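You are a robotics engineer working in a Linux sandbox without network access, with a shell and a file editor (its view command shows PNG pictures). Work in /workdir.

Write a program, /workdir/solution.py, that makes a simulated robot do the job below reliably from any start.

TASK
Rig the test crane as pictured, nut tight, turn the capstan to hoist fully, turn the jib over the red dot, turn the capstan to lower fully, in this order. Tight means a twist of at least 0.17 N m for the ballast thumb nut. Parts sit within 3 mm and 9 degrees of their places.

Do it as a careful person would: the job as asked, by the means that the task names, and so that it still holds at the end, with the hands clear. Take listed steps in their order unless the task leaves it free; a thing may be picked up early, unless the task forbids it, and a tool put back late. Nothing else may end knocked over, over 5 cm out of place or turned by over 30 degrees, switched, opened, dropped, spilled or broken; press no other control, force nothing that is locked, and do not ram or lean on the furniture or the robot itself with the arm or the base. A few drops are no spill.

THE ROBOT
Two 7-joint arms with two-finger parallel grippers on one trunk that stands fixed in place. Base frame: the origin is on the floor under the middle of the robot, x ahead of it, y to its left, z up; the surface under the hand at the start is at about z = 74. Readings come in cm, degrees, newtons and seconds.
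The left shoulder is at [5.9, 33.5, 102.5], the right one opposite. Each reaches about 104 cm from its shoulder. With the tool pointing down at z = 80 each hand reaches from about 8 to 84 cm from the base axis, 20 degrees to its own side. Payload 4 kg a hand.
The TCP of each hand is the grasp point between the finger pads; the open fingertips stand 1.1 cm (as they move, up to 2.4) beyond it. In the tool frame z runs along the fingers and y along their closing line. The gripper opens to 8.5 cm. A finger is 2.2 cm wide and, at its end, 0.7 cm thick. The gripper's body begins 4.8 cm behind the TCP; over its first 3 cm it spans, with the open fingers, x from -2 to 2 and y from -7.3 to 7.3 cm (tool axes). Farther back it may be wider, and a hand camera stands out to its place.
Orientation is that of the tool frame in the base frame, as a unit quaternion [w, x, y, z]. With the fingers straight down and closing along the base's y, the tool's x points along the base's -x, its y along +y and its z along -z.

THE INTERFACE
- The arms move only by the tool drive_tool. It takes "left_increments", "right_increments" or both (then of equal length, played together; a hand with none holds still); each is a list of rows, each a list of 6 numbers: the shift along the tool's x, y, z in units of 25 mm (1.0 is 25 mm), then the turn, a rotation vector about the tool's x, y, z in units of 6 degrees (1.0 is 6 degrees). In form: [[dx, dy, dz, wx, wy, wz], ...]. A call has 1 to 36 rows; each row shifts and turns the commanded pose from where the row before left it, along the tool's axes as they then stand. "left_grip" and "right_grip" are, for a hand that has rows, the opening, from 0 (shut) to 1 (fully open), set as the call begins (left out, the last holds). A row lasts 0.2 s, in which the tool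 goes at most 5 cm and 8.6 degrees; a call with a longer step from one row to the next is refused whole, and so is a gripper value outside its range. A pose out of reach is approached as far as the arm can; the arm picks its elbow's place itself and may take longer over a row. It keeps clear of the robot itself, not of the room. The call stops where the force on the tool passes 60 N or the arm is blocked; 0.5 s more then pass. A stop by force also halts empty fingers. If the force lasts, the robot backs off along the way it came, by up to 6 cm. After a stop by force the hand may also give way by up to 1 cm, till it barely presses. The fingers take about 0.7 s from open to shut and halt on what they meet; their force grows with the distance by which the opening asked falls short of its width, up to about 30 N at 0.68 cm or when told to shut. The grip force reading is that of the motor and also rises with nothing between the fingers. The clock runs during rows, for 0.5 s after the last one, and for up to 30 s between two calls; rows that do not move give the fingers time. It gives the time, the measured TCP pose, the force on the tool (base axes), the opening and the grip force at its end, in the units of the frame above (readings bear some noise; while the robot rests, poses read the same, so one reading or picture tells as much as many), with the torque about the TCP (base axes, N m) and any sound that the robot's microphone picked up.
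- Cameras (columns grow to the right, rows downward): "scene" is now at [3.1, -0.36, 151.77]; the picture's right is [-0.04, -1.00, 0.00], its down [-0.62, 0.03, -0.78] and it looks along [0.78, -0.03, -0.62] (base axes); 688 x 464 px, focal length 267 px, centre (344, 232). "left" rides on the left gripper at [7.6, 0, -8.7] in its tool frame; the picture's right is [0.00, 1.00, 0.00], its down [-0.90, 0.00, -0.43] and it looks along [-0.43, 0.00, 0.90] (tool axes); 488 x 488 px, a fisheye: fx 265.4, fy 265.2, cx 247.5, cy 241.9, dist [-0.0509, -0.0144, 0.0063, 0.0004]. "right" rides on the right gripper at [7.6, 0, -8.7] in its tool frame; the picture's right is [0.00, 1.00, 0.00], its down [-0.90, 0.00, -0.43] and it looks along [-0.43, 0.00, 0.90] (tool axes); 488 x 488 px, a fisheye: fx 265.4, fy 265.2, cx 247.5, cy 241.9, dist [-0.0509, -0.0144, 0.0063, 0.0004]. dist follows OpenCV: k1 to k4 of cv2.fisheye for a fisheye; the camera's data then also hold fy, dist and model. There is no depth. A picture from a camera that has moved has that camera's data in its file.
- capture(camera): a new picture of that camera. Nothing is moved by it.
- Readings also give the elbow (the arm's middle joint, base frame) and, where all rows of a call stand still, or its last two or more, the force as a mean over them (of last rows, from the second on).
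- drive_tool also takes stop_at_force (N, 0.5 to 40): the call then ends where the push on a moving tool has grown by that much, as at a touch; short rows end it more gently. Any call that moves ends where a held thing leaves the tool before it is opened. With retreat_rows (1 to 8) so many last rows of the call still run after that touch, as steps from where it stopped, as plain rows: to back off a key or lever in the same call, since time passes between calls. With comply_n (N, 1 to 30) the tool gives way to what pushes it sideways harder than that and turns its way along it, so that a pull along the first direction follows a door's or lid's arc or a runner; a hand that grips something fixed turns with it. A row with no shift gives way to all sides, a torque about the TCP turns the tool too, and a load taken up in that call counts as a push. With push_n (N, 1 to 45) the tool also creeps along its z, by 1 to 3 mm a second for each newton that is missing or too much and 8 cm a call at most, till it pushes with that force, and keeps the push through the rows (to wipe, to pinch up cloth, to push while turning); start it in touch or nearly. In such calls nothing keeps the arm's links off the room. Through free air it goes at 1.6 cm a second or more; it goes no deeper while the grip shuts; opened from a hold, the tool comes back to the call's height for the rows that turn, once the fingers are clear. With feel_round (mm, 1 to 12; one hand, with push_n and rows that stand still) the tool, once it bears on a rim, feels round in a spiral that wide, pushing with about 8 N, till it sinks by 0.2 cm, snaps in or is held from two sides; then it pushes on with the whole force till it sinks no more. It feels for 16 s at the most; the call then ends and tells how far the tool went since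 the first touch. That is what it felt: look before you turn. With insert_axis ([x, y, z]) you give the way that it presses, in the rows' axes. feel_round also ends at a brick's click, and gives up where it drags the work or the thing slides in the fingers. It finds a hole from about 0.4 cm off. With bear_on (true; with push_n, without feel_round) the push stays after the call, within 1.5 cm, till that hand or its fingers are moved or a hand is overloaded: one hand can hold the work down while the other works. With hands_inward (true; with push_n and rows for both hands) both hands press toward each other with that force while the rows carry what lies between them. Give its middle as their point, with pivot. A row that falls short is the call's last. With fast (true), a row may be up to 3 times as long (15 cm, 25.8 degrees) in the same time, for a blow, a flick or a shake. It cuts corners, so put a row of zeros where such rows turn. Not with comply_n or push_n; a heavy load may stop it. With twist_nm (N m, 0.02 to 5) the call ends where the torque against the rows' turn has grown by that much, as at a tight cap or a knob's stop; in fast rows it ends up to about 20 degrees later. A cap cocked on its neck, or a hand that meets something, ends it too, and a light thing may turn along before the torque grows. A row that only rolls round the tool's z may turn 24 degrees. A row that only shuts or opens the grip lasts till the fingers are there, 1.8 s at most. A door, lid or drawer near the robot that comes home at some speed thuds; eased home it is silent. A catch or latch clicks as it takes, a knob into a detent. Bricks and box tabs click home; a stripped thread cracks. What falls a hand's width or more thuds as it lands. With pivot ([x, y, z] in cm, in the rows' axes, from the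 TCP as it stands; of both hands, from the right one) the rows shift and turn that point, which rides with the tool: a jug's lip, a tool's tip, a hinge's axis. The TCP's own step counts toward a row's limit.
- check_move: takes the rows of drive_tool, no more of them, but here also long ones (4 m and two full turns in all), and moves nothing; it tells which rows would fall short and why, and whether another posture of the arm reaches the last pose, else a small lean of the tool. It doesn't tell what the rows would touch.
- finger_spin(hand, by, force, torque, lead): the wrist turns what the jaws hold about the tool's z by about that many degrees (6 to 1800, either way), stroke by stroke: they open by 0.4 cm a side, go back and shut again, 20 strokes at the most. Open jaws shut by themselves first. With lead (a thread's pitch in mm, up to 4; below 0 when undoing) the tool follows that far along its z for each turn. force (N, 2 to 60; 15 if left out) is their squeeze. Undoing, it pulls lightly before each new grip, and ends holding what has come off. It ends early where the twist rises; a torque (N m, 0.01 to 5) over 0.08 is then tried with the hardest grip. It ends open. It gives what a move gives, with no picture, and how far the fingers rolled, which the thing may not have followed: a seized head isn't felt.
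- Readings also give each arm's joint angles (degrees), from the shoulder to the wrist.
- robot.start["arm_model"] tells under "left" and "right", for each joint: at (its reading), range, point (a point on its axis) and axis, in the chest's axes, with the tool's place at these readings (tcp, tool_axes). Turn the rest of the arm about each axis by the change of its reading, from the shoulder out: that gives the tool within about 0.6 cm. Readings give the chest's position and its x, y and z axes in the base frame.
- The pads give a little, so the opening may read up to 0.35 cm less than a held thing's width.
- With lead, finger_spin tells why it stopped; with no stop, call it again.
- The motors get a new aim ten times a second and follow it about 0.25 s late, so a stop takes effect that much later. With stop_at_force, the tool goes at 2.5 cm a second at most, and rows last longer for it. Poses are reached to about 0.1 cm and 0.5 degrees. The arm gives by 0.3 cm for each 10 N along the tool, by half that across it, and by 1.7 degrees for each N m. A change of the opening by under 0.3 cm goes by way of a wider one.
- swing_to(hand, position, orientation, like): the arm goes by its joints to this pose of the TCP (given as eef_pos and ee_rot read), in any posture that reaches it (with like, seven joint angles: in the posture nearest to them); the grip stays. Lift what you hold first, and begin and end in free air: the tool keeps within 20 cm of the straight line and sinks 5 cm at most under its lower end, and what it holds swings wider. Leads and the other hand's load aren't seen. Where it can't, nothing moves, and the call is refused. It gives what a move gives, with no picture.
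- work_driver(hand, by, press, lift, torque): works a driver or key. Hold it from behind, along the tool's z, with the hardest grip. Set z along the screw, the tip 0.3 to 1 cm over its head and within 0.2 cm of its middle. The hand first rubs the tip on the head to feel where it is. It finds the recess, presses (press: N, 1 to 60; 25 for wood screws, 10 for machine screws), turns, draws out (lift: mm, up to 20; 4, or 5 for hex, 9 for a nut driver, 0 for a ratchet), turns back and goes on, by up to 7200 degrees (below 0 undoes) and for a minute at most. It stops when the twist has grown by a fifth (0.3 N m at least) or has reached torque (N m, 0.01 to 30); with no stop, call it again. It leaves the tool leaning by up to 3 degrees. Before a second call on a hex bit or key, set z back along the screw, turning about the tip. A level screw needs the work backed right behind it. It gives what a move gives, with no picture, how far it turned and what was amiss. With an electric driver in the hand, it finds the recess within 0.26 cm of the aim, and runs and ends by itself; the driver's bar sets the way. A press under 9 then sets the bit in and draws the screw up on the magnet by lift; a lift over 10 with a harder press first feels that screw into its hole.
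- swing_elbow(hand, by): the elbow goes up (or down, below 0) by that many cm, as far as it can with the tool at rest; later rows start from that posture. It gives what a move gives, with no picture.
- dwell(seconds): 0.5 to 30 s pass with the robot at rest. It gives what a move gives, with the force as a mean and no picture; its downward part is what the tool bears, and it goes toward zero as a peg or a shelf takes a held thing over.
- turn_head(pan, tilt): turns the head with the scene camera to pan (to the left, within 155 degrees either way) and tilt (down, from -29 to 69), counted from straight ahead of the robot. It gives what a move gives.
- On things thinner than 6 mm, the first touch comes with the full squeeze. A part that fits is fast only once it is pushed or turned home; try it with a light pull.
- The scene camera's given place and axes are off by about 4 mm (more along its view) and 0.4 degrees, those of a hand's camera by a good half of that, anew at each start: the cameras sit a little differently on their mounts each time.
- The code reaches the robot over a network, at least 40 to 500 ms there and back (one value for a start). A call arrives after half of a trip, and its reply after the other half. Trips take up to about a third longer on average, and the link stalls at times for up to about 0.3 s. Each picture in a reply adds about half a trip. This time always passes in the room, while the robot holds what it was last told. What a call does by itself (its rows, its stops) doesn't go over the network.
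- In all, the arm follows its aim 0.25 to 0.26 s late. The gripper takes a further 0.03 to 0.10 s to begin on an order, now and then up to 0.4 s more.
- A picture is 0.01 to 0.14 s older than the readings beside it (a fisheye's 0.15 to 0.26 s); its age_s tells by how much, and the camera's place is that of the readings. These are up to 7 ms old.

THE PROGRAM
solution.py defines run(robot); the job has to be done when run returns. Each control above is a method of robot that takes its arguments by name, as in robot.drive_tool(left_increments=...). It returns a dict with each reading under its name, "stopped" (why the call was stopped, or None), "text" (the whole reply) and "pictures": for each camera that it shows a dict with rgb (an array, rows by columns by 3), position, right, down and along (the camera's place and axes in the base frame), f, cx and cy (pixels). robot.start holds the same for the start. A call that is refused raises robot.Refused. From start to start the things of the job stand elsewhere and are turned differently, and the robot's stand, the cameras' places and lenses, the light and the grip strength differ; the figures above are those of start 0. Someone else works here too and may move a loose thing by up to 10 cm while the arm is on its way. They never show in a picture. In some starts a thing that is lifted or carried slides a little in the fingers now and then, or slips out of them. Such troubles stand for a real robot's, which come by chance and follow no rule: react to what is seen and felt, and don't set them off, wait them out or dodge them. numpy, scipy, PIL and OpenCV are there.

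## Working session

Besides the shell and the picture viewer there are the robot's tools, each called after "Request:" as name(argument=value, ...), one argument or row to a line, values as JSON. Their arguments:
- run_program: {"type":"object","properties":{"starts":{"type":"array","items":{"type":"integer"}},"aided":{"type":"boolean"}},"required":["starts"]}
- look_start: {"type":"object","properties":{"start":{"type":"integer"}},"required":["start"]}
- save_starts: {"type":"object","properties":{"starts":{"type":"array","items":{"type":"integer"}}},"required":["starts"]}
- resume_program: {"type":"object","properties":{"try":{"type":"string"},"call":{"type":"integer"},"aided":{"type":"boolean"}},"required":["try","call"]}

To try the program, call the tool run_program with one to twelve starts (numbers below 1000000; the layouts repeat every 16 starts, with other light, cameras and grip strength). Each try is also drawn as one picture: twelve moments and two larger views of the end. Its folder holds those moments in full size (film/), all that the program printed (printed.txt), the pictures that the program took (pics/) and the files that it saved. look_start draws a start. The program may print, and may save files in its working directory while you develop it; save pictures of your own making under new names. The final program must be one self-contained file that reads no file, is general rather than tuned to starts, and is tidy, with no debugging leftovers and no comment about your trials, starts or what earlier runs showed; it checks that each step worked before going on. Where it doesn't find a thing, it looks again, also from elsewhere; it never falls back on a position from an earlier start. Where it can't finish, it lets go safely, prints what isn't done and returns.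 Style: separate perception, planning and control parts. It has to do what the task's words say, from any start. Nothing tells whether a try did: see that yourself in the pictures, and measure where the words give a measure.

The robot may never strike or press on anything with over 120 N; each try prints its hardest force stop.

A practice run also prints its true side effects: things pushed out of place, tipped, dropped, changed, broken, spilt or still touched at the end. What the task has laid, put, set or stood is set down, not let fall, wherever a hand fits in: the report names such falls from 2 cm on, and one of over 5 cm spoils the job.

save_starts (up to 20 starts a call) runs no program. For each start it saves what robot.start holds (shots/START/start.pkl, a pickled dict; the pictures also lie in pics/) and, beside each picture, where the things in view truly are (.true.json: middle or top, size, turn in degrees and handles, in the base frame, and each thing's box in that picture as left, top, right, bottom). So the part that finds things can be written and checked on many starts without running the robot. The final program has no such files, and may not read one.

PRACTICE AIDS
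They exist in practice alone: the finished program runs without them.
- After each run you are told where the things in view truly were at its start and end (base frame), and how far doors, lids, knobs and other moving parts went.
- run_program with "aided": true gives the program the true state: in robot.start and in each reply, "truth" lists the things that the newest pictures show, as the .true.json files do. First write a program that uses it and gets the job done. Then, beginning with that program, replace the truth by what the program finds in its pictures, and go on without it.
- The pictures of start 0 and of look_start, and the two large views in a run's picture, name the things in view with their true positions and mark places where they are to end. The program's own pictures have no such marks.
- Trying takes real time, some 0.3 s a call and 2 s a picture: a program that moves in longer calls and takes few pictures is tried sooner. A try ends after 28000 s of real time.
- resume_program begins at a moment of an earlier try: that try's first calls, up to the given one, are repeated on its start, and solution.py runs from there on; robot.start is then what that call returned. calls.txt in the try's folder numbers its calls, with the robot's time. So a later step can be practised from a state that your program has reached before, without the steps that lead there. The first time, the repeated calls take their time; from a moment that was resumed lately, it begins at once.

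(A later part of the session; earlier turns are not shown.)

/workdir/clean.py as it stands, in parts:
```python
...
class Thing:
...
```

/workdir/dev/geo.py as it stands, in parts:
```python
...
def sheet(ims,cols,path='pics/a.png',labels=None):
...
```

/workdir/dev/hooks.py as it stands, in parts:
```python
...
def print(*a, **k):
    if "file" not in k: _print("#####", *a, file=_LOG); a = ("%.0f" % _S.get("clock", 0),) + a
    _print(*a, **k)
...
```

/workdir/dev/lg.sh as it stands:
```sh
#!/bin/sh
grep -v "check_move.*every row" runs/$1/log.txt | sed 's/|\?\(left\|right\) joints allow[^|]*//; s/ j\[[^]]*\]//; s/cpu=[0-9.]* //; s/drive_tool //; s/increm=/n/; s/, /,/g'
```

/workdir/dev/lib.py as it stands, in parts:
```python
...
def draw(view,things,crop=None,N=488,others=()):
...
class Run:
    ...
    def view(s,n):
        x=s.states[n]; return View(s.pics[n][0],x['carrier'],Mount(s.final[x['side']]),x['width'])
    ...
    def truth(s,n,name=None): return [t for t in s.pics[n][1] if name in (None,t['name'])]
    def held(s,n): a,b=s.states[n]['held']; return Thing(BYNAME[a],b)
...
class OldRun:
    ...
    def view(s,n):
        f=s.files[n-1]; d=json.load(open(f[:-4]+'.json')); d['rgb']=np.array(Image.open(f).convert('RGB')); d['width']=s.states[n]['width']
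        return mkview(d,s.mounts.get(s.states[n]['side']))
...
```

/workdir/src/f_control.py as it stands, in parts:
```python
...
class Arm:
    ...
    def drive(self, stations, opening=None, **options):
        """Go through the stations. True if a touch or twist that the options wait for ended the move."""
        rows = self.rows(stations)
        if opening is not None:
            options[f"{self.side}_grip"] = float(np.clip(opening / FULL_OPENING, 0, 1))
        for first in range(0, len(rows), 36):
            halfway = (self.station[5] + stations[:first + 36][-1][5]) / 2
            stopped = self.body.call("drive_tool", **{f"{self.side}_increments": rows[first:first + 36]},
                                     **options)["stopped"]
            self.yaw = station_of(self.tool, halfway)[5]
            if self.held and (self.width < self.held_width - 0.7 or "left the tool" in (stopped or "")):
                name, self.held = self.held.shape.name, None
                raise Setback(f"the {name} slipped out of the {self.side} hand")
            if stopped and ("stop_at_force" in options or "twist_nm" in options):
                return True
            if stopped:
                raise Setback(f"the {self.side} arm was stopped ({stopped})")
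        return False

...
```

```bash
cd /workdir; sh dev/lg.sh 014_start101 | sed -n 1345,1400p | cut -c1-230
```

```text
1446 t=2101.7 fit>insert>settle r n2 -> [62.45,-13.48,87.8,-0.12,-0.23,-0.34] F[0.0,0.4,-2.4] M[-0.02,0.0,0.0] w3.23 
1447 t=2103.4 insert>engage>lower>feel r n26 stop_a=4.0 -> [62.41,-13.52,87.46,-0.12,-0.23,-0.34] F[0.2,-1.1,0.0] M[-0.03,0.02,0.0] w3.23 |stopped in row 4 (right hand): TOUCH
   * lower 4.352180494303866
   * engage False
1448 t=2104.6 fit>insert r n2 -> [62.37,-13.52,87.81,-0.11,-0.11,-0.34] F[0.2,0.6,-2.0] M[0.0,-0.01,0.04] w3.23 
1449 t=2105.9 fit>insert>settle r n2 -> [62.56,-13.47,87.81,0.23,0.23,-0.34] F[0.4,0.0,-1.4] M[-0.03,0.0,0.03] w3.23 
1450 t=2106.9 fit>insert>settle r n1 -> [62.56,-13.47,87.86,0.23,0.23,-0.34] F[-0.6,0.3,-1.0] M[0.02,0.0,0.01] w3.23 
1451 t=2107.9 fit>insert>settle r n1 -> [62.56,-13.47,87.85,0.23,0.23,-0.34] F[0.6,-0.1,-1.6] M[0.02,-0.01,-0.02] w3.23 
1452 t=2109.0 fit>insert>settle r n1 -> [62.46,-13.46,87.81,-0.34,-0.34,-0.34] F[0.0,-0.5,-1.3] M[0.01,-0.04,-0.01] w3.23 
1453 t=2110.7 insert>engage>lower>feel r n26 stop_a=4.0 -> [62.5,-13.44,87.48,-0.34,-0.34,-0.34] F[-0.6,0.2,-0.2] M[-0.04,-0.03,0.0] w3.23 |stopped in row 4 (right hand): TOUCH
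   * lower 4.372180494303876
   * engage False
1454 t=2111.9 fit>insert r n2 -> [62.46,-13.41,87.88,-0.34,-0.34,-0.34] F[-0.2,0.6,-2.1] M[0.0,0.04,-0.01] w3.23 
1455 t=2113.2 fit>insert>settle r n2 -> [62.46,-13.46,87.78,0.23,0.23,-0.34] F[-0.2,0.6,-1.5] M[0.01,-0.03,-0.01] w3.23 
1456 t=2114.2 fit>insert>settle r n1 -> [62.46,-13.34,87.88,0.23,0.23,-0.34] F[0.9,-0.5,-1.5] M[-0.01,0.02,0.03] w3.23 
1457 t=2115.9 insert>engage>lower>feel r n26 stop_a=4.0 -> [62.48,-13.36,87.52,0.23,0.23,-0.34] F[-0.8,-0.3,0.3] M[-0.01,0.04,-0.01] w3.23 |stopped in row 4 (right hand): TOUCH
   * lower 4.412180494303868
   * engage False
1458 t=2117.1 fit>insert r n2 -> [62.46,-13.33,87.79,0.23,0.23,-0.34] F[-0.9,0.0,-1.1] M[0.0,-0.01,-0.01] w3.23 
1459 t=2118.3 fit>insert>settle r n2 -> [62.34,-13.37,87.84,-0.34,-0.34,-0.34] F[-0.2,0.4,-1.7] M[0.01,0.01,0.01] w3.23 
1460 t=2120.1 insert>engage>lower>feel r n26 stop_a=4.0 -> [62.39,-13.37,87.49,-0.34,-0.34,-0.34] F[-0.3,-0.2,-0.5] M[0.0,0.01,0.01] w3.23 |stopped in row 5 (right hand): TOUCH
   * lower 4.382180494303867
   * engage False
1461 t=2121.3 fit>insert r n2 -> [62.38,-13.39,87.86,-0.34,-0.34,-0.34] F[-0.7,0.6,-1.6] M[0.01,0.0,0.0] w3.23 
1462 t=2122.6 fit>insert>settle r n2 -> [62.26,-13.45,87.84,0.23,0.34,-0.34] F[0.9,-0.5,-1.4] M[-0.02,-0.03,-0.02] w3.23 
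1463 t=2124.3 insert>engage>lower>feel r n26 stop_a=4.0 -> [62.34,-13.47,87.49,0.12,0.34,-0.34] F[-0.9,-0.6,-0.5] M[0.0,0.01,0.02] w3.23 |stopped in row 5 (right hand): TOUCH
   * lower 4.382180494303867
   * engage False
1464 t=2125.6 fit>insert r n2 -> [62.32,-13.45,87.84,0.23,0.34,-0.34] F[-0.2,0.4,-2.0] M[0.05,-0.01,0.01] w3.23 
1465 t=2126.8 fit>insert>settle r n2 -> [62.34,-13.55,87.89,-0.34,-0.23,0.23] F[0.7,-0.8,-1.1] M[0.0,-0.03,0.01] w3.23 
1466 t=2128.6 insert>engage>lower>feel r n26 stop_a=4.0 -> [62.36,-13.61,87.37,-0.46,-0.23,0.11] F[-0.3,-2.3,-1.1] M[-0.05,-0.01,0.0] w3.23 |stopped in row 5 (right hand): TOUCH
   * lower 4.262180494303877
   * engage False
1467 t=2129.8 fit>insert r n2 -> [62.36,-13.55,87.88,-0.34,-0.23,0.23] F[1.0,-0.1,-0.9] M[0.03,0.01,-0.02] w3.22 
1468 t=2131.1 fit>insert>settle r n2 -> [62.44,-13.53,87.9,-0.0,-0.11,-0.57] F[-0.1,-0.7,-1.3] M[0.02,-0.01,0.0] w3.22 
1469 t=2132.9 insert>engage>lower>feel r n26 stop_a=4.0 -> [62.45,-13.54,87.46,-0.0,-0.11,-0.57] F[-0.3,-0.9,0.5] M[-0.02,0.04,-0.01] w3.22 |stopped in row 5 (right hand): TOUCH
   * lower 4.352180494303866
   * engage False
1470 t=2134.1 fit>insert r n2 -> [62.47,-13.53,87.81,-0.0,-0.23,-0.57] F[-0.3,0.7,-2.2] M[0.04,0.03,0.0] w3.22 
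1471 t=2135.4 fit>insert>settle r n2 -> [62.62,-13.47,87.91,0.0,0.34,-0.11] F[-0.5,0.4,-1.7] M[-0.03,0.0,0.0] w3.22 
1472 t=2137.0 insert>engage>lower>feel r n27 stop_a=4.0 -> [62.57,-13.46,87.49,0.0,0.34,-0.23] F[0.4,-0.5,0.2] M[0.0,0.01,-0.03] w3.22 |stopped in row 4 (right hand): TOUCH
   * lower 4.382180494303867
   * engage False
1473 t=2138.2 fit>insert r n2 -> [62.56,-13.46,87.78,0.0,0.34,-0.11] F[0.1,0.5,-1.6] M[-0.02,-0.04,0.01] w3.22 
1474 t=2139.5 fit>insert>settle r n2 -> [62.54,-13.37,87.89,-0.0,-0.11,-0.57] F[-0.1,0.4,-2.2] M[0.01,-0.04,0.0] w3.22 
1475 t=2141.3 insert>engage>lower>feel r n26 stop_a=4.0 -> [62.61,-13.4,87.52,-0.0,-0.11,-0.69] F[-0.3,0.2,0.9] M[0.01,-0.02,0.0] w3.22 |stopped in row 5 (right hand): TOUCH
   * lower 4.412180494303868
   * engage False
1476 t=2142.5 fit>insert r n2 -> [62.62,-13.37,87.83,-0.0,-0.11,-0.57] F[0.1,-0.4,-1.5] M[0.03,0.04,0.03] w3.22 
1477 t=2143.8 fit>insert>settle r n2 -> [62.45,-13.29,87.88,-0.0,-0.11,-0.11] F[-0.2,-0.2,-2.1] M[0.01,-0.01,0.0] w3.22 
1478 t=2144.8 fit>insert>settle r n1 -> [62.55,-13.28,87.81,-0.0,-0.11,-0.23] F[1.3,0.4,-2.9] M[0.0,-0.01,-0.02] w3.22 
1479 t=2146.5 insert>engage>lower>feel r n26 stop_a=4.0 -> [62.55,-13.28,87.56,-0.0,-0.11,-0.23] F[0.2,-0.7,0.3] M[-0.03,-0.01,0.02] w3.22 |stopped in row 4 (right hand): TOUCH
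   * lower 4.4521804943038745
   * engage False
1480 t=2147.7 fit>insert r n2 -> [62.45,-13.29,87.81,-0.0,-0.11,-0.11] F[-0.6,-0.2,-2.1] M[0.01,-0.01,-0.01] w3.22 
1481 t=2148.9 fit>insert>settle r n2 -> [62.47,-13.3,87.85,0.0,0.34,-0.69] F[0.7,1.4,-1.4] M[0.05,0.04,0.0] w3.22 
```

```bash
cd /workdir; sh dev/lg.sh 014_start101 | sed -n 1320,1346p | cut -c1-230; sh dev/lg.sh 014_start101 | sed -n 1505,2110p | grep "\* \|#####\|grip>\|set_down>feel" | grep -v "lower\|engage False"| cut -c1-220;  export OMP_NUM_THREADS=1 OPENBLAS_NUM_THREADS=1; cat > dev/tmp.py <<'E'
from lib import *
r=Run('014_start101')
ims=[]
ns=[n for n,x in r.states.items() if 'line_up' in x['where'] and x['fitted']==0]
for n in ns:
    v=r.view(n); h=r.held(n); t=Thing(h.shape,v.carrier@h.pose); ims.append(draw(v,[t],t,300)); print(n,r.states[n]['where'],[(t['centre'],t['yaw'],t['tilt']) for t in r.truth(n,'ballast slab')],v.carrier[:3,3])
geo.sheet(ims[:8],4)
E
python3 dev/tmp.py
```

```text
1421 t=2069.6 relay>set_down>go>travel r n6 -> [43.52,-10.42,83.29,-0.1,-0.06,59.75] F[0.3,0.5,-1.2] M[0.0,0.07,-0.02] w2.99 
1422 t=2070.9 relay>set_down>go>travel r n2 -> [43.52,-10.44,79.19,0.06,-0.1,60.16] F[0.9,-0.8,-1.7] M[-0.02,-0.01,-0.03] w2.99 
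1423 t=2073.3 fetch>relay>set_down>feel r n21 stop_a=3.0 -> [43.55,-10.46,77.93,0.21,-0.14,60.16] F[-0.8,-0.3,0.7] M[0.03,0.0,0.01] w2.99 |stopped in row 8 (right hand): TOUCH
1424 t=2074.5 relay>set_down>release>set_fingers r n1 grip=0.53 -> [43.55,-10.46,77.93,0.21,-0.14,60.16] F[-0.4,0.5,0.0] M[0.03,0.01,0.01] w4.52 
1425 t=2076.2 fetch>relay>set_down>withdraw r n4 -> [43.55,-10.46,82.47,0.21,-0.14,60.16] F[-0.2,-0.5,0.4] M[-0.02,0.01,0.0] w4.52 
1427 t=2078.0 fetch>inspect>views>travel r n3 grip=0.12 -> [36.66,-9.06,85.17,-0.35,-0.08,61.08] F[0.0,-1.0,0.4] M[0.01,-0.01,0.0] w1.03 
1428 t=2078.0 inspect>views>_look>look capture r  PIC 231
1430 t=2080.6 fetch>inspect>views>travel r n4 grip=0.12 -> [48.56,-15.37,85.07,0.16,-0.04,61.59] F[-0.3,-0.2,0.6] M[-0.01,-0.01,-0.01] w1.03 
1431 t=2080.6 inspect>views>_look>look capture r  PIC 232
   * recognise ballast slab [43.47,-10.59,74.81] yaw 149.8 tilt 0.2 ERR [-0.23,-0.09,-0.39] tyaw 150.0 ttilt 21 score 46.8 col 0.97 rim 0.63 shown 1.00
1433 t=2084.4 fetch>take>pick>travel r n3 grip=0.61 -> [43.47,-10.57,82.19,-0.21,0.14,60.1] F[-0.5,-0.2,0.2] M[0.0,0.02,0.01] w5.15 
1434 t=2085.7 fetch>take>pick>travel r n2 -> [43.45,-10.56,80.87,0.21,-0.14,59.49] F[-0.2,0.7,0.2] M[0.01,0.02,0.0] w5.15 
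1435 t=2085.7 take>pick>_look>look capture r  PIC 233
   * judge ballast slab [43.49,-10.67,74.82] yaw 149.5 tilt 0.2 ERR [-0.21,-0.17,-0.38] tyaw 150.0 ttilt 21 score 15.1 col 0.99 rim 0.32 shown 1.00
1436 t=2087.6 fetch>take>pick>settle r n2 -> [43.43,-10.55,79.78,-0.27,0.24,60.0] F[0.3,-0.1,0.0] M[0.03,0.04,0.03] w5.15 
1437 t=2090.1 fetch>take>pick>feel r n8 stop_a=4.0 -> [43.55,-10.65,76.84,0.21,-0.14,60.0] F[-0.1,0.0,0.8] M[0.01,0.01,-0.02] w5.15 
1438 t=2091.5 take>pick>grip>set_fingers r n1 grip=0.0 -> [43.56,-10.66,76.88,0.27,-0.24,60.0] F[-0.2,-1.0,0.3] M[0.03,0.0,-0.02] w3.23 
1440 t=2095.3 fit>line_up>views>travel r n13 -> [59.78,-20.46,96.68,-0.11,0.01,-11.02] F[0.8,0.4,-1.8] M[0.0,0.01,-0.03] w3.23 
1441 t=2095.3 line_up>views>_look>look capture r  PIC 234
   * fit_held ballast slab [59.77,-20.47,94.86] yaw -100.9 tilt 0.1 ERR [-0.13,0.03,-0.14] tyaw 79.0 ttilt 21 score 15.2 col 0.97 rim 0.44 shown 1.00 HELD d[-0.01,0.01,-0.21,0.02,0.02,-0.08]
   * refind crane [62.48,-22.44,80.69] yaw -90.2 tilt 0.0 ERR [-0.02,0.06,-0.01] tyaw 0.0 ttilt None score 322.7 col 0.99 rim 0.75 shown 0.92
1443 t=2098.4 fit>line_up>go>travel r n4 -> [62.43,-13.51,90.16,-0.11,0.34,0.11] F[-0.6,-0.1,-1.8] M[0.01,0.0,-0.01] w3.23 
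1444 t=2099.7 fit>line_up>go>travel r n2 -> [62.54,-13.36,88.74,-0.12,-0.23,-0.34] F[0.9,0.3,-1.8] M[-0.01,0.02,0.0] w3.23 
1445 t=2099.7 fit>line_up>_look>look capture r  PIC 235
   * fit_held ballast slab [62.65,-13.37,86.92] yaw -90.2 tilt 0.2 ERR [-0.05,0.03,-0.18] tyaw 90.0 ttilt 21 score 13.2 col 0.97 rim 0.38 shown 1.00 HELD d[0.09,0.0,-0.21,0.02,-0.0,-0.11]
1446 t=2101.7 fit>insert>settle r n2 -> [62.45,-13.48,87.8,-0.12,-0.23,-0.34] F[0.0,0.4,-2.4] M[-0.02,0.0,0.0] w3.23 
1447 t=2103.4 insert>engage>lower>feel r n26 stop_a=4.0 -> [62.41,-13.52,87.46,-0.12,-0.23,-0.34] F[0.2,-1.1,0.0] M[-0.03,0.02,0.0] w3.23 |stopped in row 4 (right hand): TOUCH
##### Setback: the ballast slab didn't find its peg.
1566 t=2272.4 empty_hand>set_down>feel r n20 stop_a=3.0 -> [43.54,-10.5,76.95,0.17,-0.3,59.75] F[0.0,-0.1,-0.8] M[0.06,0.01,0.04] w3.22 |stopped in row 12 (right hand): TOUCH
   * refind crane [62.53,-22.47,80.68] yaw -89.8 tilt 0.0 ERR [0.03,0.03,-0.02] tyaw 0.0 ttilt None score 680.7 col 1.00 rim 0.82 shown 0.59
   * fit_on_peg ballast slab [62.54,-13.37,80.87] yaw -89.8 tilt 0.2 ERR [19.04,-3.07,5.67] tyaw 150.0 ttilt 15 score -35.6 col 0.00 rim 0.20 shown 0.85
   * gap_on_peg None
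   * recognise ballast slab [43.5,-10.35,75.27] yaw 149.7 tilt 14.9 ERR [0.0,-0.05,0.07] tyaw 150.0 ttilt 15 score 63.6 col 1.00 rim 0.86 shown 1.00
   * judge ballast slab [43.52,-10.39,75.26] yaw 149.7 tilt 14.9 ERR [0.02,-0.09,0.06] tyaw 150.0 ttilt 15 score 31.1 col 1.00 rim 0.89 shown 1.00
1589 t=2303.6 relay>pick>grip>set_fingers r n1 grip=0.0 -> [43.8,-10.86,77.22,12.39,8.43,58.82] F[0.6,-0.7,-0.6] M[0.0,0.01,-0.03] w3.01 
1593 t=2309.7 fetch>relay>set_down>feel r n20 stop_a=3.0 -> [43.56,-10.52,77.85,0.21,-0.14,59.84] F[-0.2,-0.7,0.2] M[0.01,-0.02,0.0] w3.01 |stopped in row 8 (right hand): TOUCH
   * recognise ballast slab [43.59,-10.45,75.27] yaw 150.6 tilt 14.5 ERR [-0.01,-0.05,0.07] tyaw 151.0 ttilt 14 score 60.7 col 1.00 rim 0.85 shown 1.00
   * judge ballast slab [43.6,-10.47,75.26] yaw 150.5 tilt 14.5 ERR [0.0,-0.07,0.06] tyaw 151.0 ttilt 14 score 30.6 col 1.00 rim 0.88 shown 1.00
1608 t=2331.2 relay>pick>grip>set_fingers r n1 grip=0.0 -> [43.99,-10.8,77.09,11.91,8.56,59.75] F[0.3,0.6,0.7] M[0.01,0.02,-0.04] w3.00 
1612 t=2337.6 fetch>relay>set_down>feel r n21 stop_a=3.0 -> [43.65,-10.47,77.74,0.04,0.16,59.9] F[0.6,-0.7,0.5] M[0.01,-0.03,-0.01] w3.00 |stopped in row 10 (right hand): TOUCH
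   * recognise ballast slab [43.46,-10.53,75.27] yaw 149.1 tilt 12.8 ERR [-0.04,-0.03,0.07] tyaw 149.0 ttilt 13 score 64.6 col 0.99 rim 0.81 shown 1.00
   * judge ballast slab [43.48,-10.57,75.27] yaw 148.9 tilt 12.8 ERR [-0.02,-0.07,0.07] tyaw 149.0 ttilt 13 score 30.1 col 1.00 rim 0.86 shown 1.00
1627 t=2358.8 relay>pick>grip>set_fingers r n1 grip=0.0 -> [43.33,-10.61,77.3,2.3,-1.73,58.98] F[-0.7,0.4,0.2] M[-0.01,-0.04,-0.01] w3.02 
1631 t=2365.0 fetch>relay>set_down>feel r n21 stop_a=3.0 -> [43.77,-10.19,77.81,-8.54,5.12,60.23] F[0.1,-0.1,-0.2] M[0.03,0.0,-0.02] w3.02 |stopped in row 9 (right hand): TOUCH
   * recognise ballast slab [43.45,-10.51,75.26] yaw 149.5 tilt 12.8 ERR [-0.05,-0.01,0.06] tyaw 149.0 ttilt 13 score 64.2 col 0.99 rim 0.80 shown 1.00
   * judge ballast slab [43.46,-10.53,75.25] yaw 149.5 tilt 12.8 ERR [-0.04,-0.03,0.05] tyaw 149.0 ttilt 13 score 30.0 col 1.00 rim 0.86 shown 1.00
1646 t=2385.5 relay>pick>grip>set_fingers r n1 grip=0.0 -> [43.29,-10.6,77.18,2.69,-1.23,59.75] F[0.5,-0.2,0.6] M[0.0,-0.01,0.02] w3.02 
1650 t=2391.9 fetch>relay>set_down>feel r n21 stop_a=3.0 -> [43.66,-10.14,77.74,-8.64,5.08,60.13] F[0.4,-0.2,0.1] M[0.03,0.03,0.04] w3.02 |stopped in row 10 (right hand): TOUCH
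##### Setback: the ballast slab won't stand upright.
   * recognise ballast slab [43.42,-10.37,75.24] yaw 149.6 tilt 11.4 ERR [0.02,0.03,-0.06] tyaw 150.0 ttilt 12 score 65.2 col 1.00 rim 0.83 shown 1.00
   * judge ballast slab [43.43,-10.38,75.23] yaw 149.4 tilt 11.5 ERR [0.03,0.02,-0.07] tyaw 150.0 ttilt 12 score 29.9 col 1.00 rim 0.85 shown 1.00
1667 t=2414.9 relay>pick>grip>set_fingers r n1 grip=0.0 -> [43.54,-10.41,77.29,2.69,4.3,59.39] F[1.2,-0.2,-0.1] M[-0.03,0.04,0.0] w3.01 
1671 t=2421.1 fetch>relay>set_down>feel r n21 stop_a=3.0 -> [43.71,-10.1,77.79,-8.48,5.03,60.13] F[1.2,0.1,0.6] M[0.03,0.01,-0.01] w3.01 |stopped in row 9 (right hand): TOUCH
   * recognise ballast slab [43.35,-10.53,75.23] yaw 147.7 tilt 11.6 ERR [0.05,-0.03,0.03] tyaw 149.0 ttilt 13 score 61.0 col 0.98 rim 0.75 shown 1.00
   * judge ballast slab [43.31,-10.5,75.22] yaw 148.5 tilt 11.7 ERR [0.01,-0.0,0.02] tyaw 149.0 ttilt 13 score 30.2 col 1.00 rim 0.88 shown 1.00
1686 t=2442.2 relay>pick>grip>set_fingers r n1 grip=0.0 -> [43.25,-10.46,77.21,0.38,-1.88,57.8] F[0.2,0.4,0.6] M[-0.03,-0.03,0.02] w3.00 
1690 t=2448.6 fetch>relay>set_down>feel r n20 stop_a=3.0 -> [43.77,-10.16,77.66,-8.7,5.17,60.13] F[0.1,0.9,1.0] M[0.03,0.0,0.04] w3.00 |stopped in row 10 (right hand): TOUCH
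   * recognise ballast slab [43.41,-10.67,74.67] yaw 150.7 tilt 0.2 ERR [-0.29,-0.17,-0.53] tyaw 151.0 ttilt 19 score 44.0 col 0.96 rim 0.61 shown 1.00
   * judge ballast slab [43.51,-10.72,74.68] yaw 150.5 tilt 0.2 ERR [-0.19,-0.22,-0.52] tyaw 151.0 ttilt 19 score 14.4 col 1.00 rim 0.29 shown 1.00
1705 t=2466.8 take>pick>grip>set_fingers r n1 grip=0.0 -> [43.49,-10.66,76.68,0.0,-0.0,60.67] F[-0.6,0.0,0.4] M[0.0,0.02,-0.04] w3.22 
   * fit_held ballast slab [59.74,-20.68,94.83] yaw -100.6 tilt 0.5 ERR [-0.26,0.02,-0.27] tyaw 80.0 ttilt 20 score 14.2 col 0.97 rim 0.39 shown 1.00 HELD d[0.05,0.04,-0.21,0.02,-0.04,0.01]
   * refind crane [62.5,-22.49,80.68] yaw -90.1 tilt 0.0 ERR [-0.0,0.01,-0.02] tyaw 0.0 ttilt None score 328.7 col 0.99 rim 0.75 shown 0.92
   * fit_held ballast slab [62.42,-13.56,86.85] yaw -90.2 tilt 0.3 ERR [-0.28,-0.06,-0.35] tyaw 91.0 ttilt 20 score 12.9 col 0.98 rim 0.34 shown 1.00 HELD d[-0.01,0.05,-0.13,0.04,0.01,0.0]
##### Setback: the ballast slab didn't find its peg.
1826 t=2634.5 empty_hand>set_down>feel r n21 stop_a=3.0 -> [43.55,-10.49,76.72,0.0,-0.0,59.75] F[1.4,-1.4,-0.7] M[0.01,0.0,-0.05] w3.21 |stopped in row 14 (right hand): TOUCH
   * refind crane [62.54,-22.45,80.68] yaw -89.9 tilt 0.0 ERR [0.04,0.05,-0.02] tyaw 0.0 ttilt None score 681.1 col 1.00 rim 0.82 shown 0.60
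   * fit_on_peg ballast slab [62.51,-13.36,81.22] yaw -89.9 tilt 1.2 ERR [18.91,-3.06,6.02] tyaw 150.0 ttilt 15 score -36.3 col -0.00 rim 0.30 shown 0.87
   * gap_on_peg None
   * recognise ballast slab [43.62,-10.23,75.33] yaw -29.7 tilt 14.9 ERR [0.02,0.07,0.13] tyaw 150.0 ttilt 15 score 61.0 col 0.99 rim 0.86 shown 1.00
   * judge ballast slab [43.62,-10.27,75.31] yaw -29.8 tilt 14.9 ERR [0.02,0.03,0.11] tyaw 150.0 ttilt 15 score 31.0 col 1.00 rim 0.88 shown 1.00
1847 t=2664.0 relay>pick>grip>set_fingers r n1 grip=0.0 -> [43.87,-10.63,77.18,12.38,8.23,59.23] F[-0.4,0.2,0.1] M[0.04,-0.04,0.01] w3.02 
1851 t=2670.2 fetch>relay>set_down>feel r n21 stop_a=3.0 -> [43.55,-10.44,77.77,0.1,0.06,59.49] F[0.6,0.1,-0.6] M[0.05,-0.01,0.0] w3.02 |stopped in row 9 (right hand): TOUCH
   * recognise ballast slab [43.48,-10.56,74.84] yaw -28.4 tilt 0.1 ERR [-0.12,-0.06,-0.36] tyaw 151.0 ttilt 17 score 44.4 col 0.97 rim 0.59 shown 1.00
   * judge ballast slab [43.6,-10.7,74.85] yaw -28.4 tilt 0.2 ERR [-0.0,-0.2,-0.35] tyaw 151.0 ttilt 17 score 21.1 col 0.99 rim 0.55 shown 1.00
1866 t=2689.0 take>pick>grip>set_fingers r n1 grip=0.0 -> [43.53,-10.45,76.8,-0.02,0.26,61.59] F[0.4,0.3,0.4] M[-0.02,-0.03,0.04] w3.19 
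   * fit_held ballast slab [59.45,-20.69,94.82] yaw -100.4 tilt 1.8 ERR [-0.15,-0.09,-0.28] tyaw 81.0 ttilt 18 score 17.5 col 0.97 rim 0.52 shown 1.00 HELD d[-0.12,0.09,-0.09,0.11,1.77,0.1]
   * refind crane [62.49,-22.47,80.68] yaw -90.1 tilt 0.0 ERR [-0.01,0.03,-0.02] tyaw 0.0 ttilt None score 339.1 col 0.99 rim 0.77 shown 0.92
   * fit_held ballast slab [62.56,-13.54,86.94] yaw -90.2 tilt 1.7 ERR [-0.14,-0.04,-0.26] tyaw 91.0 ttilt 17 score 14.6 col 0.97 rim 0.42 shown 1.00 HELD d[-0.12,0.05,-0.08,0.05,0.04,0.01]
##### Setback: the ballast slab didn't find its peg.
1948 t=2803.8 empty_hand>set_down>feel r n20 stop_a=3.0 -> [43.63,-10.26,76.82,-0.26,-0.02,60.16] F[0.4,0.1,-1.1] M[0.0,0.04,-0.01] w3.19 |stopped in row 13 (right hand): TOUCH
   * refind crane [62.53,-22.44,80.69] yaw -89.9 tilt 0.0 ERR [0.03,0.06,-0.01] tyaw 0.0 ttilt None score 679.6 col 1.00 rim 0.82 shown 0.60
   * fit_on_peg ballast slab [62.52,-13.32,80.84] yaw -90.1 tilt 0.3 ERR [18.92,-3.02,5.64] tyaw 151.0 ttilt 14 score -34.1 col 0.00 rim 0.21 shown 0.85
   * gap_on_peg None
   * recognise ballast slab [43.6,-10.29,75.27] yaw -29.1 tilt 14.4 ERR [0.0,0.01,0.07] tyaw 151.0 ttilt 14 score 61.4 col 1.00 rim 0.86 shown 1.00
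   * judge ballast slab [43.6,-10.31,75.26] yaw -29.0 tilt 14.4 ERR [-0.0,-0.01,0.06] tyaw 151.0 ttilt 14 score 30.5 col 1.00 rim 0.87 shown 1.00
1973 t=2838.0 relay>pick>grip>set_fingers r n1 grip=0.0 -> [43.93,-10.64,77.21,12.04,7.88,60.01] F[0.5,0.0,0.9] M[-0.02,0.0,-0.02] w3.01 
1977 t=2844.2 fetch>relay>set_down>feel r n21 stop_a=3.0 -> [43.59,-10.43,77.82,0.06,-0.1,60.26] F[0.3,-0.9,0.1] M[0.07,0.04,0.04] w3.01 |stopped in row 9 (right hand): TOUCH
   * recognise ballast slab [43.44,-10.53,75.28] yaw -30.4 tilt 12.8 ERR [0.04,-0.03,0.08] tyaw 149.0 ttilt 13 score 69.1 col 0.99 rim 0.80 shown 1.00
   * judge ballast slab [43.45,-10.52,75.26] yaw -30.5 tilt 12.9 ERR [0.05,-0.02,0.06] tyaw 149.0 ttilt 13 score 30.3 col 1.00 rim 0.87 shown 1.00
1992 t=2863.6 relay>pick>grip>set_fingers r n1 grip=0.0 -> [43.42,-10.57,77.22,2.55,-1.44,59.75] F[0.2,-0.2,0.1] M[-0.02,-0.03,-0.01] w3.00 
1996 t=2869.8 fetch>relay>set_down>feel r n20 stop_a=3.0 -> [43.75,-10.08,77.76,-8.78,4.85,60.23] F[-0.7,0.2,-0.3] M[0.05,0.0,0.04] w3.00 |stopped in row 8 (right hand): TOUCH
   * recognise ballast slab [43.47,-10.41,75.3] yaw 149.2 tilt 13.3 ERR [-0.03,-0.01,0.1] tyaw 149.0 ttilt 13 score 64.4 col 0.99 rim 0.81 shown 1.00
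   * judge ballast slab [43.47,-10.43,75.3] yaw 149.1 tilt 13.3 ERR [-0.03,-0.03,0.1] tyaw 149.0 ttilt 13 score 30.4 col 1.00 rim 0.88 shown 1.00
2011 t=2889.7 relay>pick>grip>set_fingers r n1 grip=0.0 -> [43.38,-10.37,77.35,2.94,-2.16,59.13] F[0.6,0.2,-0.2] M[-0.02,0.0,-0.01] w3.01 
2015 t=2895.9 fetch>relay>set_down>feel r n21 stop_a=3.0 -> [43.67,-10.19,77.88,-8.66,4.67,59.97] F[-0.1,-0.5,-0.3] M[0.06,-0.02,0.01] w3.01 |stopped in row 9 (right hand): TOUCH
   * recognise ballast slab [43.38,-10.66,75.26] yaw 150.5 tilt 14.1 ERR [-0.02,-0.06,0.06] tyaw 151.0 ttilt 14 score 60.7 col 1.00 rim 0.85 shown 1.00
   * judge ballast slab [43.39,-10.65,75.25] yaw 150.5 tilt 14.1 ERR [-0.01,-0.05,0.05] tyaw 151.0 ttilt 14 score 30.2 col 1.00 rim 0.86 shown 1.00
2030 t=2916.7 relay>pick>grip>set_fingers r n1 grip=0.0 -> [43.71,-11.14,77.24,11.76,7.9,59.43] F[0.4,-0.7,-0.5] M[0.01,-0.02,0.0] w2.98 
2034 t=2922.8 fetch>relay>set_down>feel r n20 stop_a=3.0 -> [43.58,-10.5,77.88,0.2,0.11,60.16] F[-0.1,-0.1,0.4] M[0.06,0.01,0.02] w2.98 |stopped in row 8 (right hand): TOUCH
##### Setback: the ballast slab won't stand upright.
   * recognise ballast slab [43.69,-10.49,75.21] yaw 151.3 tilt 18.0 ERR [-0.01,0.01,0.01] tyaw 151.0 ttilt 19 score 60.1 col 1.00 rim 0.84 shown 1.00
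   * judge ballast slab [43.73,-10.47,75.21] yaw 151.3 tilt 18.0 ERR [0.03,0.03,0.01] tyaw 151.0 ttilt 19 score 33.3 col 1.00 rim 0.86 shown 1.00
2052 t=2948.9 relay>pick>grip>set_fingers r n1 grip=0.0 -> [43.85,-10.72,76.76,6.66,5.0,150.37] F[-0.6,-0.9,0.0] M[0.03,-0.02,0.03] w5.80 
2056 t=2958.7 fetch>relay>set_down>feel r n20 stop_a=3.0 -> [43.65,-10.2,76.21,-8.66,4.94,59.82] F[-0.9,-0.8,-0.2] M[0.01,0.06,0.01] w5.80 |stopped in row 15 (right hand): TOUCH
   * recognise ballast slab [43.54,-10.41,74.61] yaw 59.9 tilt 0.0 ERR [-0.06,-0.01,0.01] tyaw 60.0 ttilt 0 score 57.9 col 0.98 rim 0.88 shown 1.00
   * judge ballast slab [43.53,-10.38,74.61] yaw 59.9 tilt 0.1 ERR [-0.07,0.02,0.01] tyaw 60.0 ttilt 0 score 30.5 col 0.99 rim 0.88 shown 1.00
2071 t=2979.0 take>pick>grip>set_fingers r n1 grip=0.0 -> [43.68,-10.43,76.59,0.11,-0.03,-29.8] F[-0.4,0.9,0.1] M[-0.02,0.06,0.0] w3.01 
   * fit_held ballast slab [59.55,-20.54,94.73] yaw -100.5 tilt 0.2 ERR [-0.05,-0.04,-0.07] tyaw 79.0 ttilt 0 score 27.7 col 0.99 rim 0.85 shown 1.00 HELD d[-0.07,0.02,0.05,0.01,-0.05,0.07]
   * refind crane [62.52,-22.44,80.69] yaw -90.0 tilt 0.0 ERR [0.02,0.06,-0.01] tyaw 0.0 ttilt None score 337.6 col 0.99 rim 0.77 shown 0.93
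   * fit_held ballast slab [62.55,-13.49,86.86] yaw -89.9 tilt 0.1 ERR [-0.05,0.01,-0.04] tyaw 90.0 ttilt 0 score 27.2 col 0.99 rim 0.84 shown 1.00 HELD d[-0.04,0.02,0.03,-0.01,-0.05,0.13]
   * engage True
   * refind crane [62.49,-22.46,80.69] yaw -90.0 tilt 0.0 ERR [-0.01,0.04,-0.01] tyaw 0.0 ttilt None score 646.4 col 0.99 rim 0.80 shown 0.75
   * fit_on_peg ballast slab [62.52,-13.42,81.33] yaw -89.8 tilt 0.6 ERR [-0.08,-0.02,0.03] tyaw 90.0 ttilt 0 score 54.4 col 0.98 rim 0.83 shown 0.87
   * gap_on_peg 0.03647587757477311
##### Now fitting the ballast slab.
234 fit>line_up>views [([45.2, -4.8, 74.6], 124.0, 0), ([71.8, 26.6, 74.6], 45.0, 0), ([59.9, -20.5, 95.0], 79.0, 21)] [ 59.78 -20.46  96.68]
235 fit>line_up [([45.2, -4.8, 74.6], 124.0, 0), ([71.8, 26.6, 74.6], 45.0, 0), ([62.7, -13.4, 87.1], 90.0, 21)] [ 62.54 -13.36  88.74]
259 fit>line_up>views [([45.2, -4.8, 74.6], 123.0, 0), ([71.8, 26.6, 74.6], 45.0, 0), ([60.0, -20.7, 95.1], 80.0, 20)] [ 59.74 -20.65  96.59]
260 fit>line_up [([45.2, -4.8, 74.6], 123.0, 0), ([71.8, 26.6, 74.6], 45.0, 0), ([62.7, -13.5, 87.2], 91.0, 20)] [ 62.46 -13.51  88.69]
269 fit>line_up>views [([45.2, -4.8, 74.6], 123.0, 0), ([71.8, 26.6, 74.6], 45.0, 0), ([59.6, -20.6, 95.1], 81.0, 18)] [ 59.7  -20.65  96.62]
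270 fit>line_up [([45.2, -4.8, 74.6], 123.0, 0), ([71.8, 26.6, 74.6], 45.0, 0), ([62.7, -13.5, 87.2], 91.0, 17)] [ 62.83 -13.49  88.74]
291 fit>line_up>views [([45.1, -4.8, 74.6], 122.0, 0), ([71.8, 26.6, 74.6], 45.0, 0), ([59.6, -20.5, 94.8], 79.0, 0)] [ 59.75 -20.55  96.75]
292 fit>line_up [([45.1, -4.8, 74.6], 122.0, 0), ([71.8, 26.6, 74.6], 45.0, 0), ([62.6, -13.5, 86.9], 90.0, 0)] [ 62.72 -13.47  88.86]
```

View /workdir/pics/a.png

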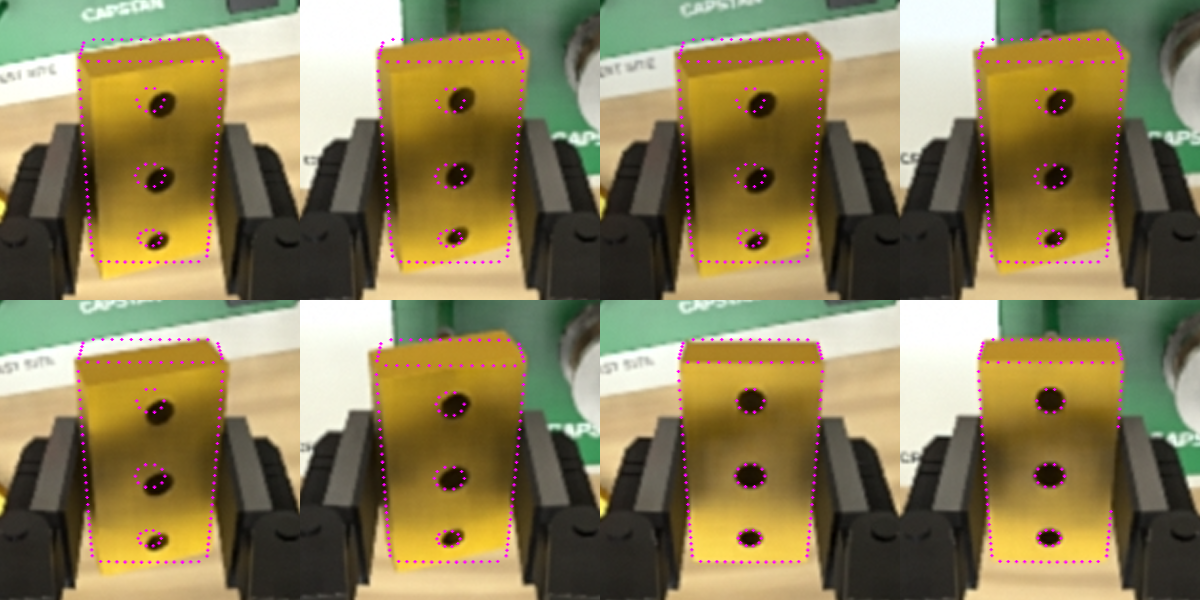

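```bash
cd /workdir; for r in runs/014_*; do echo -n "$(basename $r): "; grep "grip>set_fingers.*grip=0.0 " $r/log.txt | sed 's/.* \([a-z>_]*\)>grip>set_fingers.* w\([0-9.]*\) .*/\1 \2/' | awk '{printf "%s%s ", substr($1,1,1), $2}' | cut -c1-260; echo; done;  f(){ sed 's/|\?\(left\|right\) joints allow[^|]*//; s/cpu=[0-9.]* //; s/drive_tool //; s/increm=/n/; s/, /,/g; s/F\[[^]]*\] M\[[^]]*\]//'; }; grep -v "check_move.*every row\|capture\|scan_col" runs/014_start104/log.txt | f | awk '$1>=440 && $1<=468 && $1+0>0' | cut -c1-200
```

```text
014_start101: r5.78 r2.99 r3.01 r3.01 r3.00 r2.98 r3.00 r2.99 r3.03 r2.97 r3.00 r3.02 r2.99 r2.99 r3.01 r2.97 r3.00 r3.00 r2.98 r3.00 r3.01 r3.01 r3.02 r2.97 r3.01 r2.99 r3.02 r3.00 r3.01 r2.98 r3.02 r2.99 r3.00 r3.00 r2.99 r3.02 r3.00 r3.01 r3.00 r3.02 r2.99 r3.01 r3.01 r3

014_start102: t3.01 t3.00 r3.02 t3.01 t2.99 r2.39 t2.35 t5.03 r1.32 t1.27 r2.65 t3.83 r2.98 t2.99 s5.80 

014_start103: r3.01 r5.81 t3.00 r2.97 t3.01 t3.00 r2.36 r2.35 t2.37 r5.01 t4.99 r1.28 t1.27 r3.86 t3.85 r2.98 t3.01 s5.85 

014_start104: r2.99 t2.98 r3.00 t3.02 r5.79 t3.00 r2.40 t2.45 r5.00 t4.98 r1.30 t1.29 r3.85 t3.87 r2.98 t2.93 s5.86 

014_start105: r3.01 t2.99 r3.00 t3.01 r5.80 t3.01 r2.42 t2.44 r2.59 t5.00 r1.28 t1.28 r3.87 t3.81 r3.00 t2.91 s5.80 

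014_start106: r5.78 t3.01 r5.79 t3.00 r5.79 t2.99 r2.46 t2.45 r5.04 t5.00 t1.26 r2.64 

014_start108: t2.99 r3.02 t3.00 r3.01 r3.01 t2.98 r2.36 t2.38 r5.04 t5.03 r1.30 t1.30 r3.83 t3.82 r2.99 t2.93 s5.81 

014_start109: r3.02 t2.99 r3.01 t3.01 r5.79 t3.00 t2.48 r4.99 t5.02 r1.24 t1.24 t3.82 r2.93 t2.91 s5.82 

014_start110: r5.80 t2.99 r5.82 t2.97 r5.79 t3.00 r2.36 t2.42 r2.60 t5.02 r1.28 t1.28 r3.85 t3.89 r3.00 t2.96 

014_start111: r2.99 t2.99 r2.99 t3.02 r3.01 t3.01 r2.41 t2.39 r5.01 t5.01 r1.30 t1.26 

014_start98: r5.78 t3.02 r5.80 t2.99 r5.78 t2.98 r2.35 t2.42 r4.99 t5.00 r1.23 t1.28 r2.65 t3.84 r2.92 t2.97 s5.81 

014_start99: r5.81 t3.01 r2.99 t2.97 r5.81 t3.01 r2.38 t2.34 t4.98 r1.31 t1.27 r3.82 t3.85 r2.94 t2.91 s5.77 

440 t=733.1 insert>engage>lower>feel r n8 stop_a=4.0 -> [61.4,-15.58,87.15,0.12,-0.11,0.8]  w1.29 j[17,45,0,71,0,63,-16] |stopped in row 6 (right hand): TOUCH
441 t=734.4 insert>engage>press_home>press r n4 push_n=7.0 -> [61.43,-15.53,86.52,0.12,-0.11,0.8]  w1.25 j[17,45,0,71,0,62,-16] |heard: snap
442 t=735.2 engage>press_home>press>ease r n1 -> [61.43,-15.53,86.52,0.12,-0.11,0.8]  w1.25 j[17,45,0,71,0,62,-16] 
443 t=736.2 fit>release>set_fingers r n1 grip=0.24 -> [61.45,-15.57,86.58,0.12,-0.11,0.8]  w2.04 j[17,45,0,71,0,62,-16] 
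444 t=737.5 fit>withdraw r n4 -> [61.42,-15.51,90.98,0.12,-0.11,0.8]  w2.04 j[17,43,0,68,0,68,-16] 
446 t=739.5 fit>gap_on_peg>views>travel r n6 grip=0.12 -> [60.81,-8.63,96.95,0.0,-0.0,-12.06]  w1.03 j[25,43,3,55,-2,80,-34] 
447 t=740.4 fit>gap_on_peg>views>travel r n2 -> [60.77,-8.75,93.68,0.0,-0.0,-12.06]  w1.03 j[25,44,3,60,-2,75,-34] 
450 t=744.0 fit>gap_on_peg>views>travel r n13 grip=0.12 -> [55.43,-12.23,93.8,-0.32,0.03,-102.18]  w1.03 j[36,36,24,77,-15,69,-113] 
451 t=745.0 fit>gap_on_peg>views>travel r n2 -> [55.14,-12.37,93.65,0.16,-0.02,-102.18]  w1.03 j[36,36,24,78,-15,68,-112] 
454 t=748.5 fetch>inspect>views>travel r n8 grip=0.12 -> [38.65,9.61,84.6,0.07,0.09,-72.91]  w1.03 j[61,42,15,84,-12,55,-115] 
457 t=750.5 fetch>inspect>views>travel r n5 grip=0.12 -> [51.82,13.38,84.63,-0.07,-0.09,-72.91]  w1.03 j[51,57,15,51,-13,72,-111] 
460 t=762.4 fetch>relay>pick>travel r n36 grip=0.71 -> [43.75,8.84,83.08,15.18,-31.74,-187.94]  w6.04 j[60,37,4,114,97,15,20] 
461 t=764.1 fetch>relay>pick>travel r n6 grip=0.71 -> [42.52,8.18,82.81,17.22,-35.74,205.92]  w6.04 j[62,37,3,120,120,22,28] 
462 t=765.2 fetch>relay>pick>travel r n2 -> [42.62,8.16,79.75,17.68,-36.27,205.85]  w6.04 j[59,42,-1,120,128,28,20] 
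464 t=766.5 fetch>relay>pick>settle r n2 -> [43.18,8.4,79.0,17.28,-36.22,206.09]  w6.04 j[59,43,0,119,128,28,21] 
465 t=768.7 fetch>relay>pick>feel r n8 stop_a=4.0 -> [44.92,9.32,76.66,17.07,-35.79,205.8]  w6.04 j[56,47,-1,116,131,28,20] 
466 t=770.4 relay>pick>grip>set_fingers r n1 grip=0.0 -> [44.9,9.32,76.68,17.18,-35.76,205.8]  w3.85 j[56,47,-1,116,131,28,20] 
468 t=775.1 relay>set_down>go>travel r n19 -> [39.71,-1.2,84.21,24.66,43.27,150.36]  w3.85 j[35,59,30,77,126,-97,-21] 
```

```bash
cd /workdir; for r in runs/014_*; do echo "== $(basename $r)"; sh dev/lg.sh $(basename $r) | awk '/Now fitting the capstan/{p=1} /Now hoisting/{p=0} p' | grep "press \|\* lower\|engage [TF]\|gap_on_peg [-0-9N]" | sed 's/^[0-9]* t=[0-9.]* [a-z>_]* r n4 //; s/,[-0-9.]*,[-0-9.]*,[-0-9.]*\] F/] F/; s/M\[[^]]*\]//; s/|the push.*|heard/|heard/' | cut -c1-150 | tail -12; done
```

```text
== 014_start101
   * lower -0.24598101189123156
push_n=7.0 -> [62.42,-19.1,86.61] F[-2.0,-2.8,8.9]  w2.98 
   * engage True
   * gap_on_peg -0.1460357860382544
== 014_start102
   * lower 0.47143957978434514
push_n=7.0 -> [57.42,-18.91,86.54] F[-1.8,-0.1,0.7]  w2.99 
push_n=12.0 -> [57.43,-18.96,86.41] F[-2.6,-2.5,10.9]  w2.99 |heard: snap
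   * engage True
   * gap_on_peg -0.14596964272222124
== 014_start103
   * lower -0.24030880917331388
push_n=7.0 -> [62.47,-9.12,86.52] F[-2.5,-3.0,6.9]  w3.01 
   * engage True
   * gap_on_peg -0.2508972912704621
== 014_start104
   * lower 0.5147663082306622
push_n=7.0 -> [57.34,-9.03,86.78] F[0.4,-1.9,-0.2]  w2.93 
push_n=12.0 -> [57.35,-9.07,86.51] F[-2.4,-4.2,11.8]  w2.93 |heard: snap
   * engage True
   * gap_on_peg -0.13637168816407552
== 014_start105
   * lower 0.4361437001361992
push_n=7.0 -> [57.3,-14.01,86.52] F[-0.7,-1.7,8.1]  w2.91 |heard: snap
   * engage True
   * gap_on_peg -0.2239362818219348
== 014_start106
== 014_start108
   * lower 0.5150661575438988
push_n=7.0 -> [57.48,-9.09,86.79] F[0.2,-0.7,-1.1]  w2.93 
push_n=12.0 -> [57.51,-9.13,86.52] F[-4.1,-1.8,11.3]  w2.93 |heard: snap
   * engage True
   * gap_on_peg -0.1089766150452931
== 014_start109
   * lower 0.5115437234473745
push_n=7.0 -> [62.47,-9.09,86.61] F[0.7,-0.8,-0.2]  w2.91 
push_n=12.0 -> [62.5,-9.12,86.51] F[-2.1,-3.0,11.1]  w2.91 |heard: snap
   * engage True
   * gap_on_peg -0.15265685848012822
== 014_start110
   * engage False
   * lower 0.46973126292334655
push_n=7.0 -> [62.69,-8.79,87.11] F[-1.7,-0.5,7.4]  w2.96 
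push_n=12.0 -> [62.75,-8.73,87.13] F[-2.1,0.1,13.2]  w2.96 
push_n=18.0 -> [62.73,-8.7,87.1] F[-0.6,0.1,16.9]  w2.96 
   * engage False
   * lower 0.3197312629233551
push_n=7.0 -> [62.54,-8.87,86.95] F[-1.9,-3.5,7.5]  w2.96 
push_n=12.0 -> [62.53,-8.92,86.91] F[-1.6,-3.1,11.7]  w2.96 
push_n=18.0 -> [62.52,-9.05,86.28] F[-3.6,-5.3,15.0]  w2.91 
   * engage True
   * gap_on_peg -0.02844547413117482
== 014_start111
== 014_start98
   * lower -0.24455971502118246
push_n=7.0 -> [62.38,-9.23,86.56] F[0.2,-4.3,6.8]  w2.97 
   * engage True
   * gap_on_peg -0.09619801629497715
== 014_start99
   * lower -0.11097990702194238
push_n=7.0 -> [62.37,-14.02,86.7] F[-2.1,0.3,9.0]  w2.91 
   * engage True
   * gap_on_peg -0.12302208881554577
```

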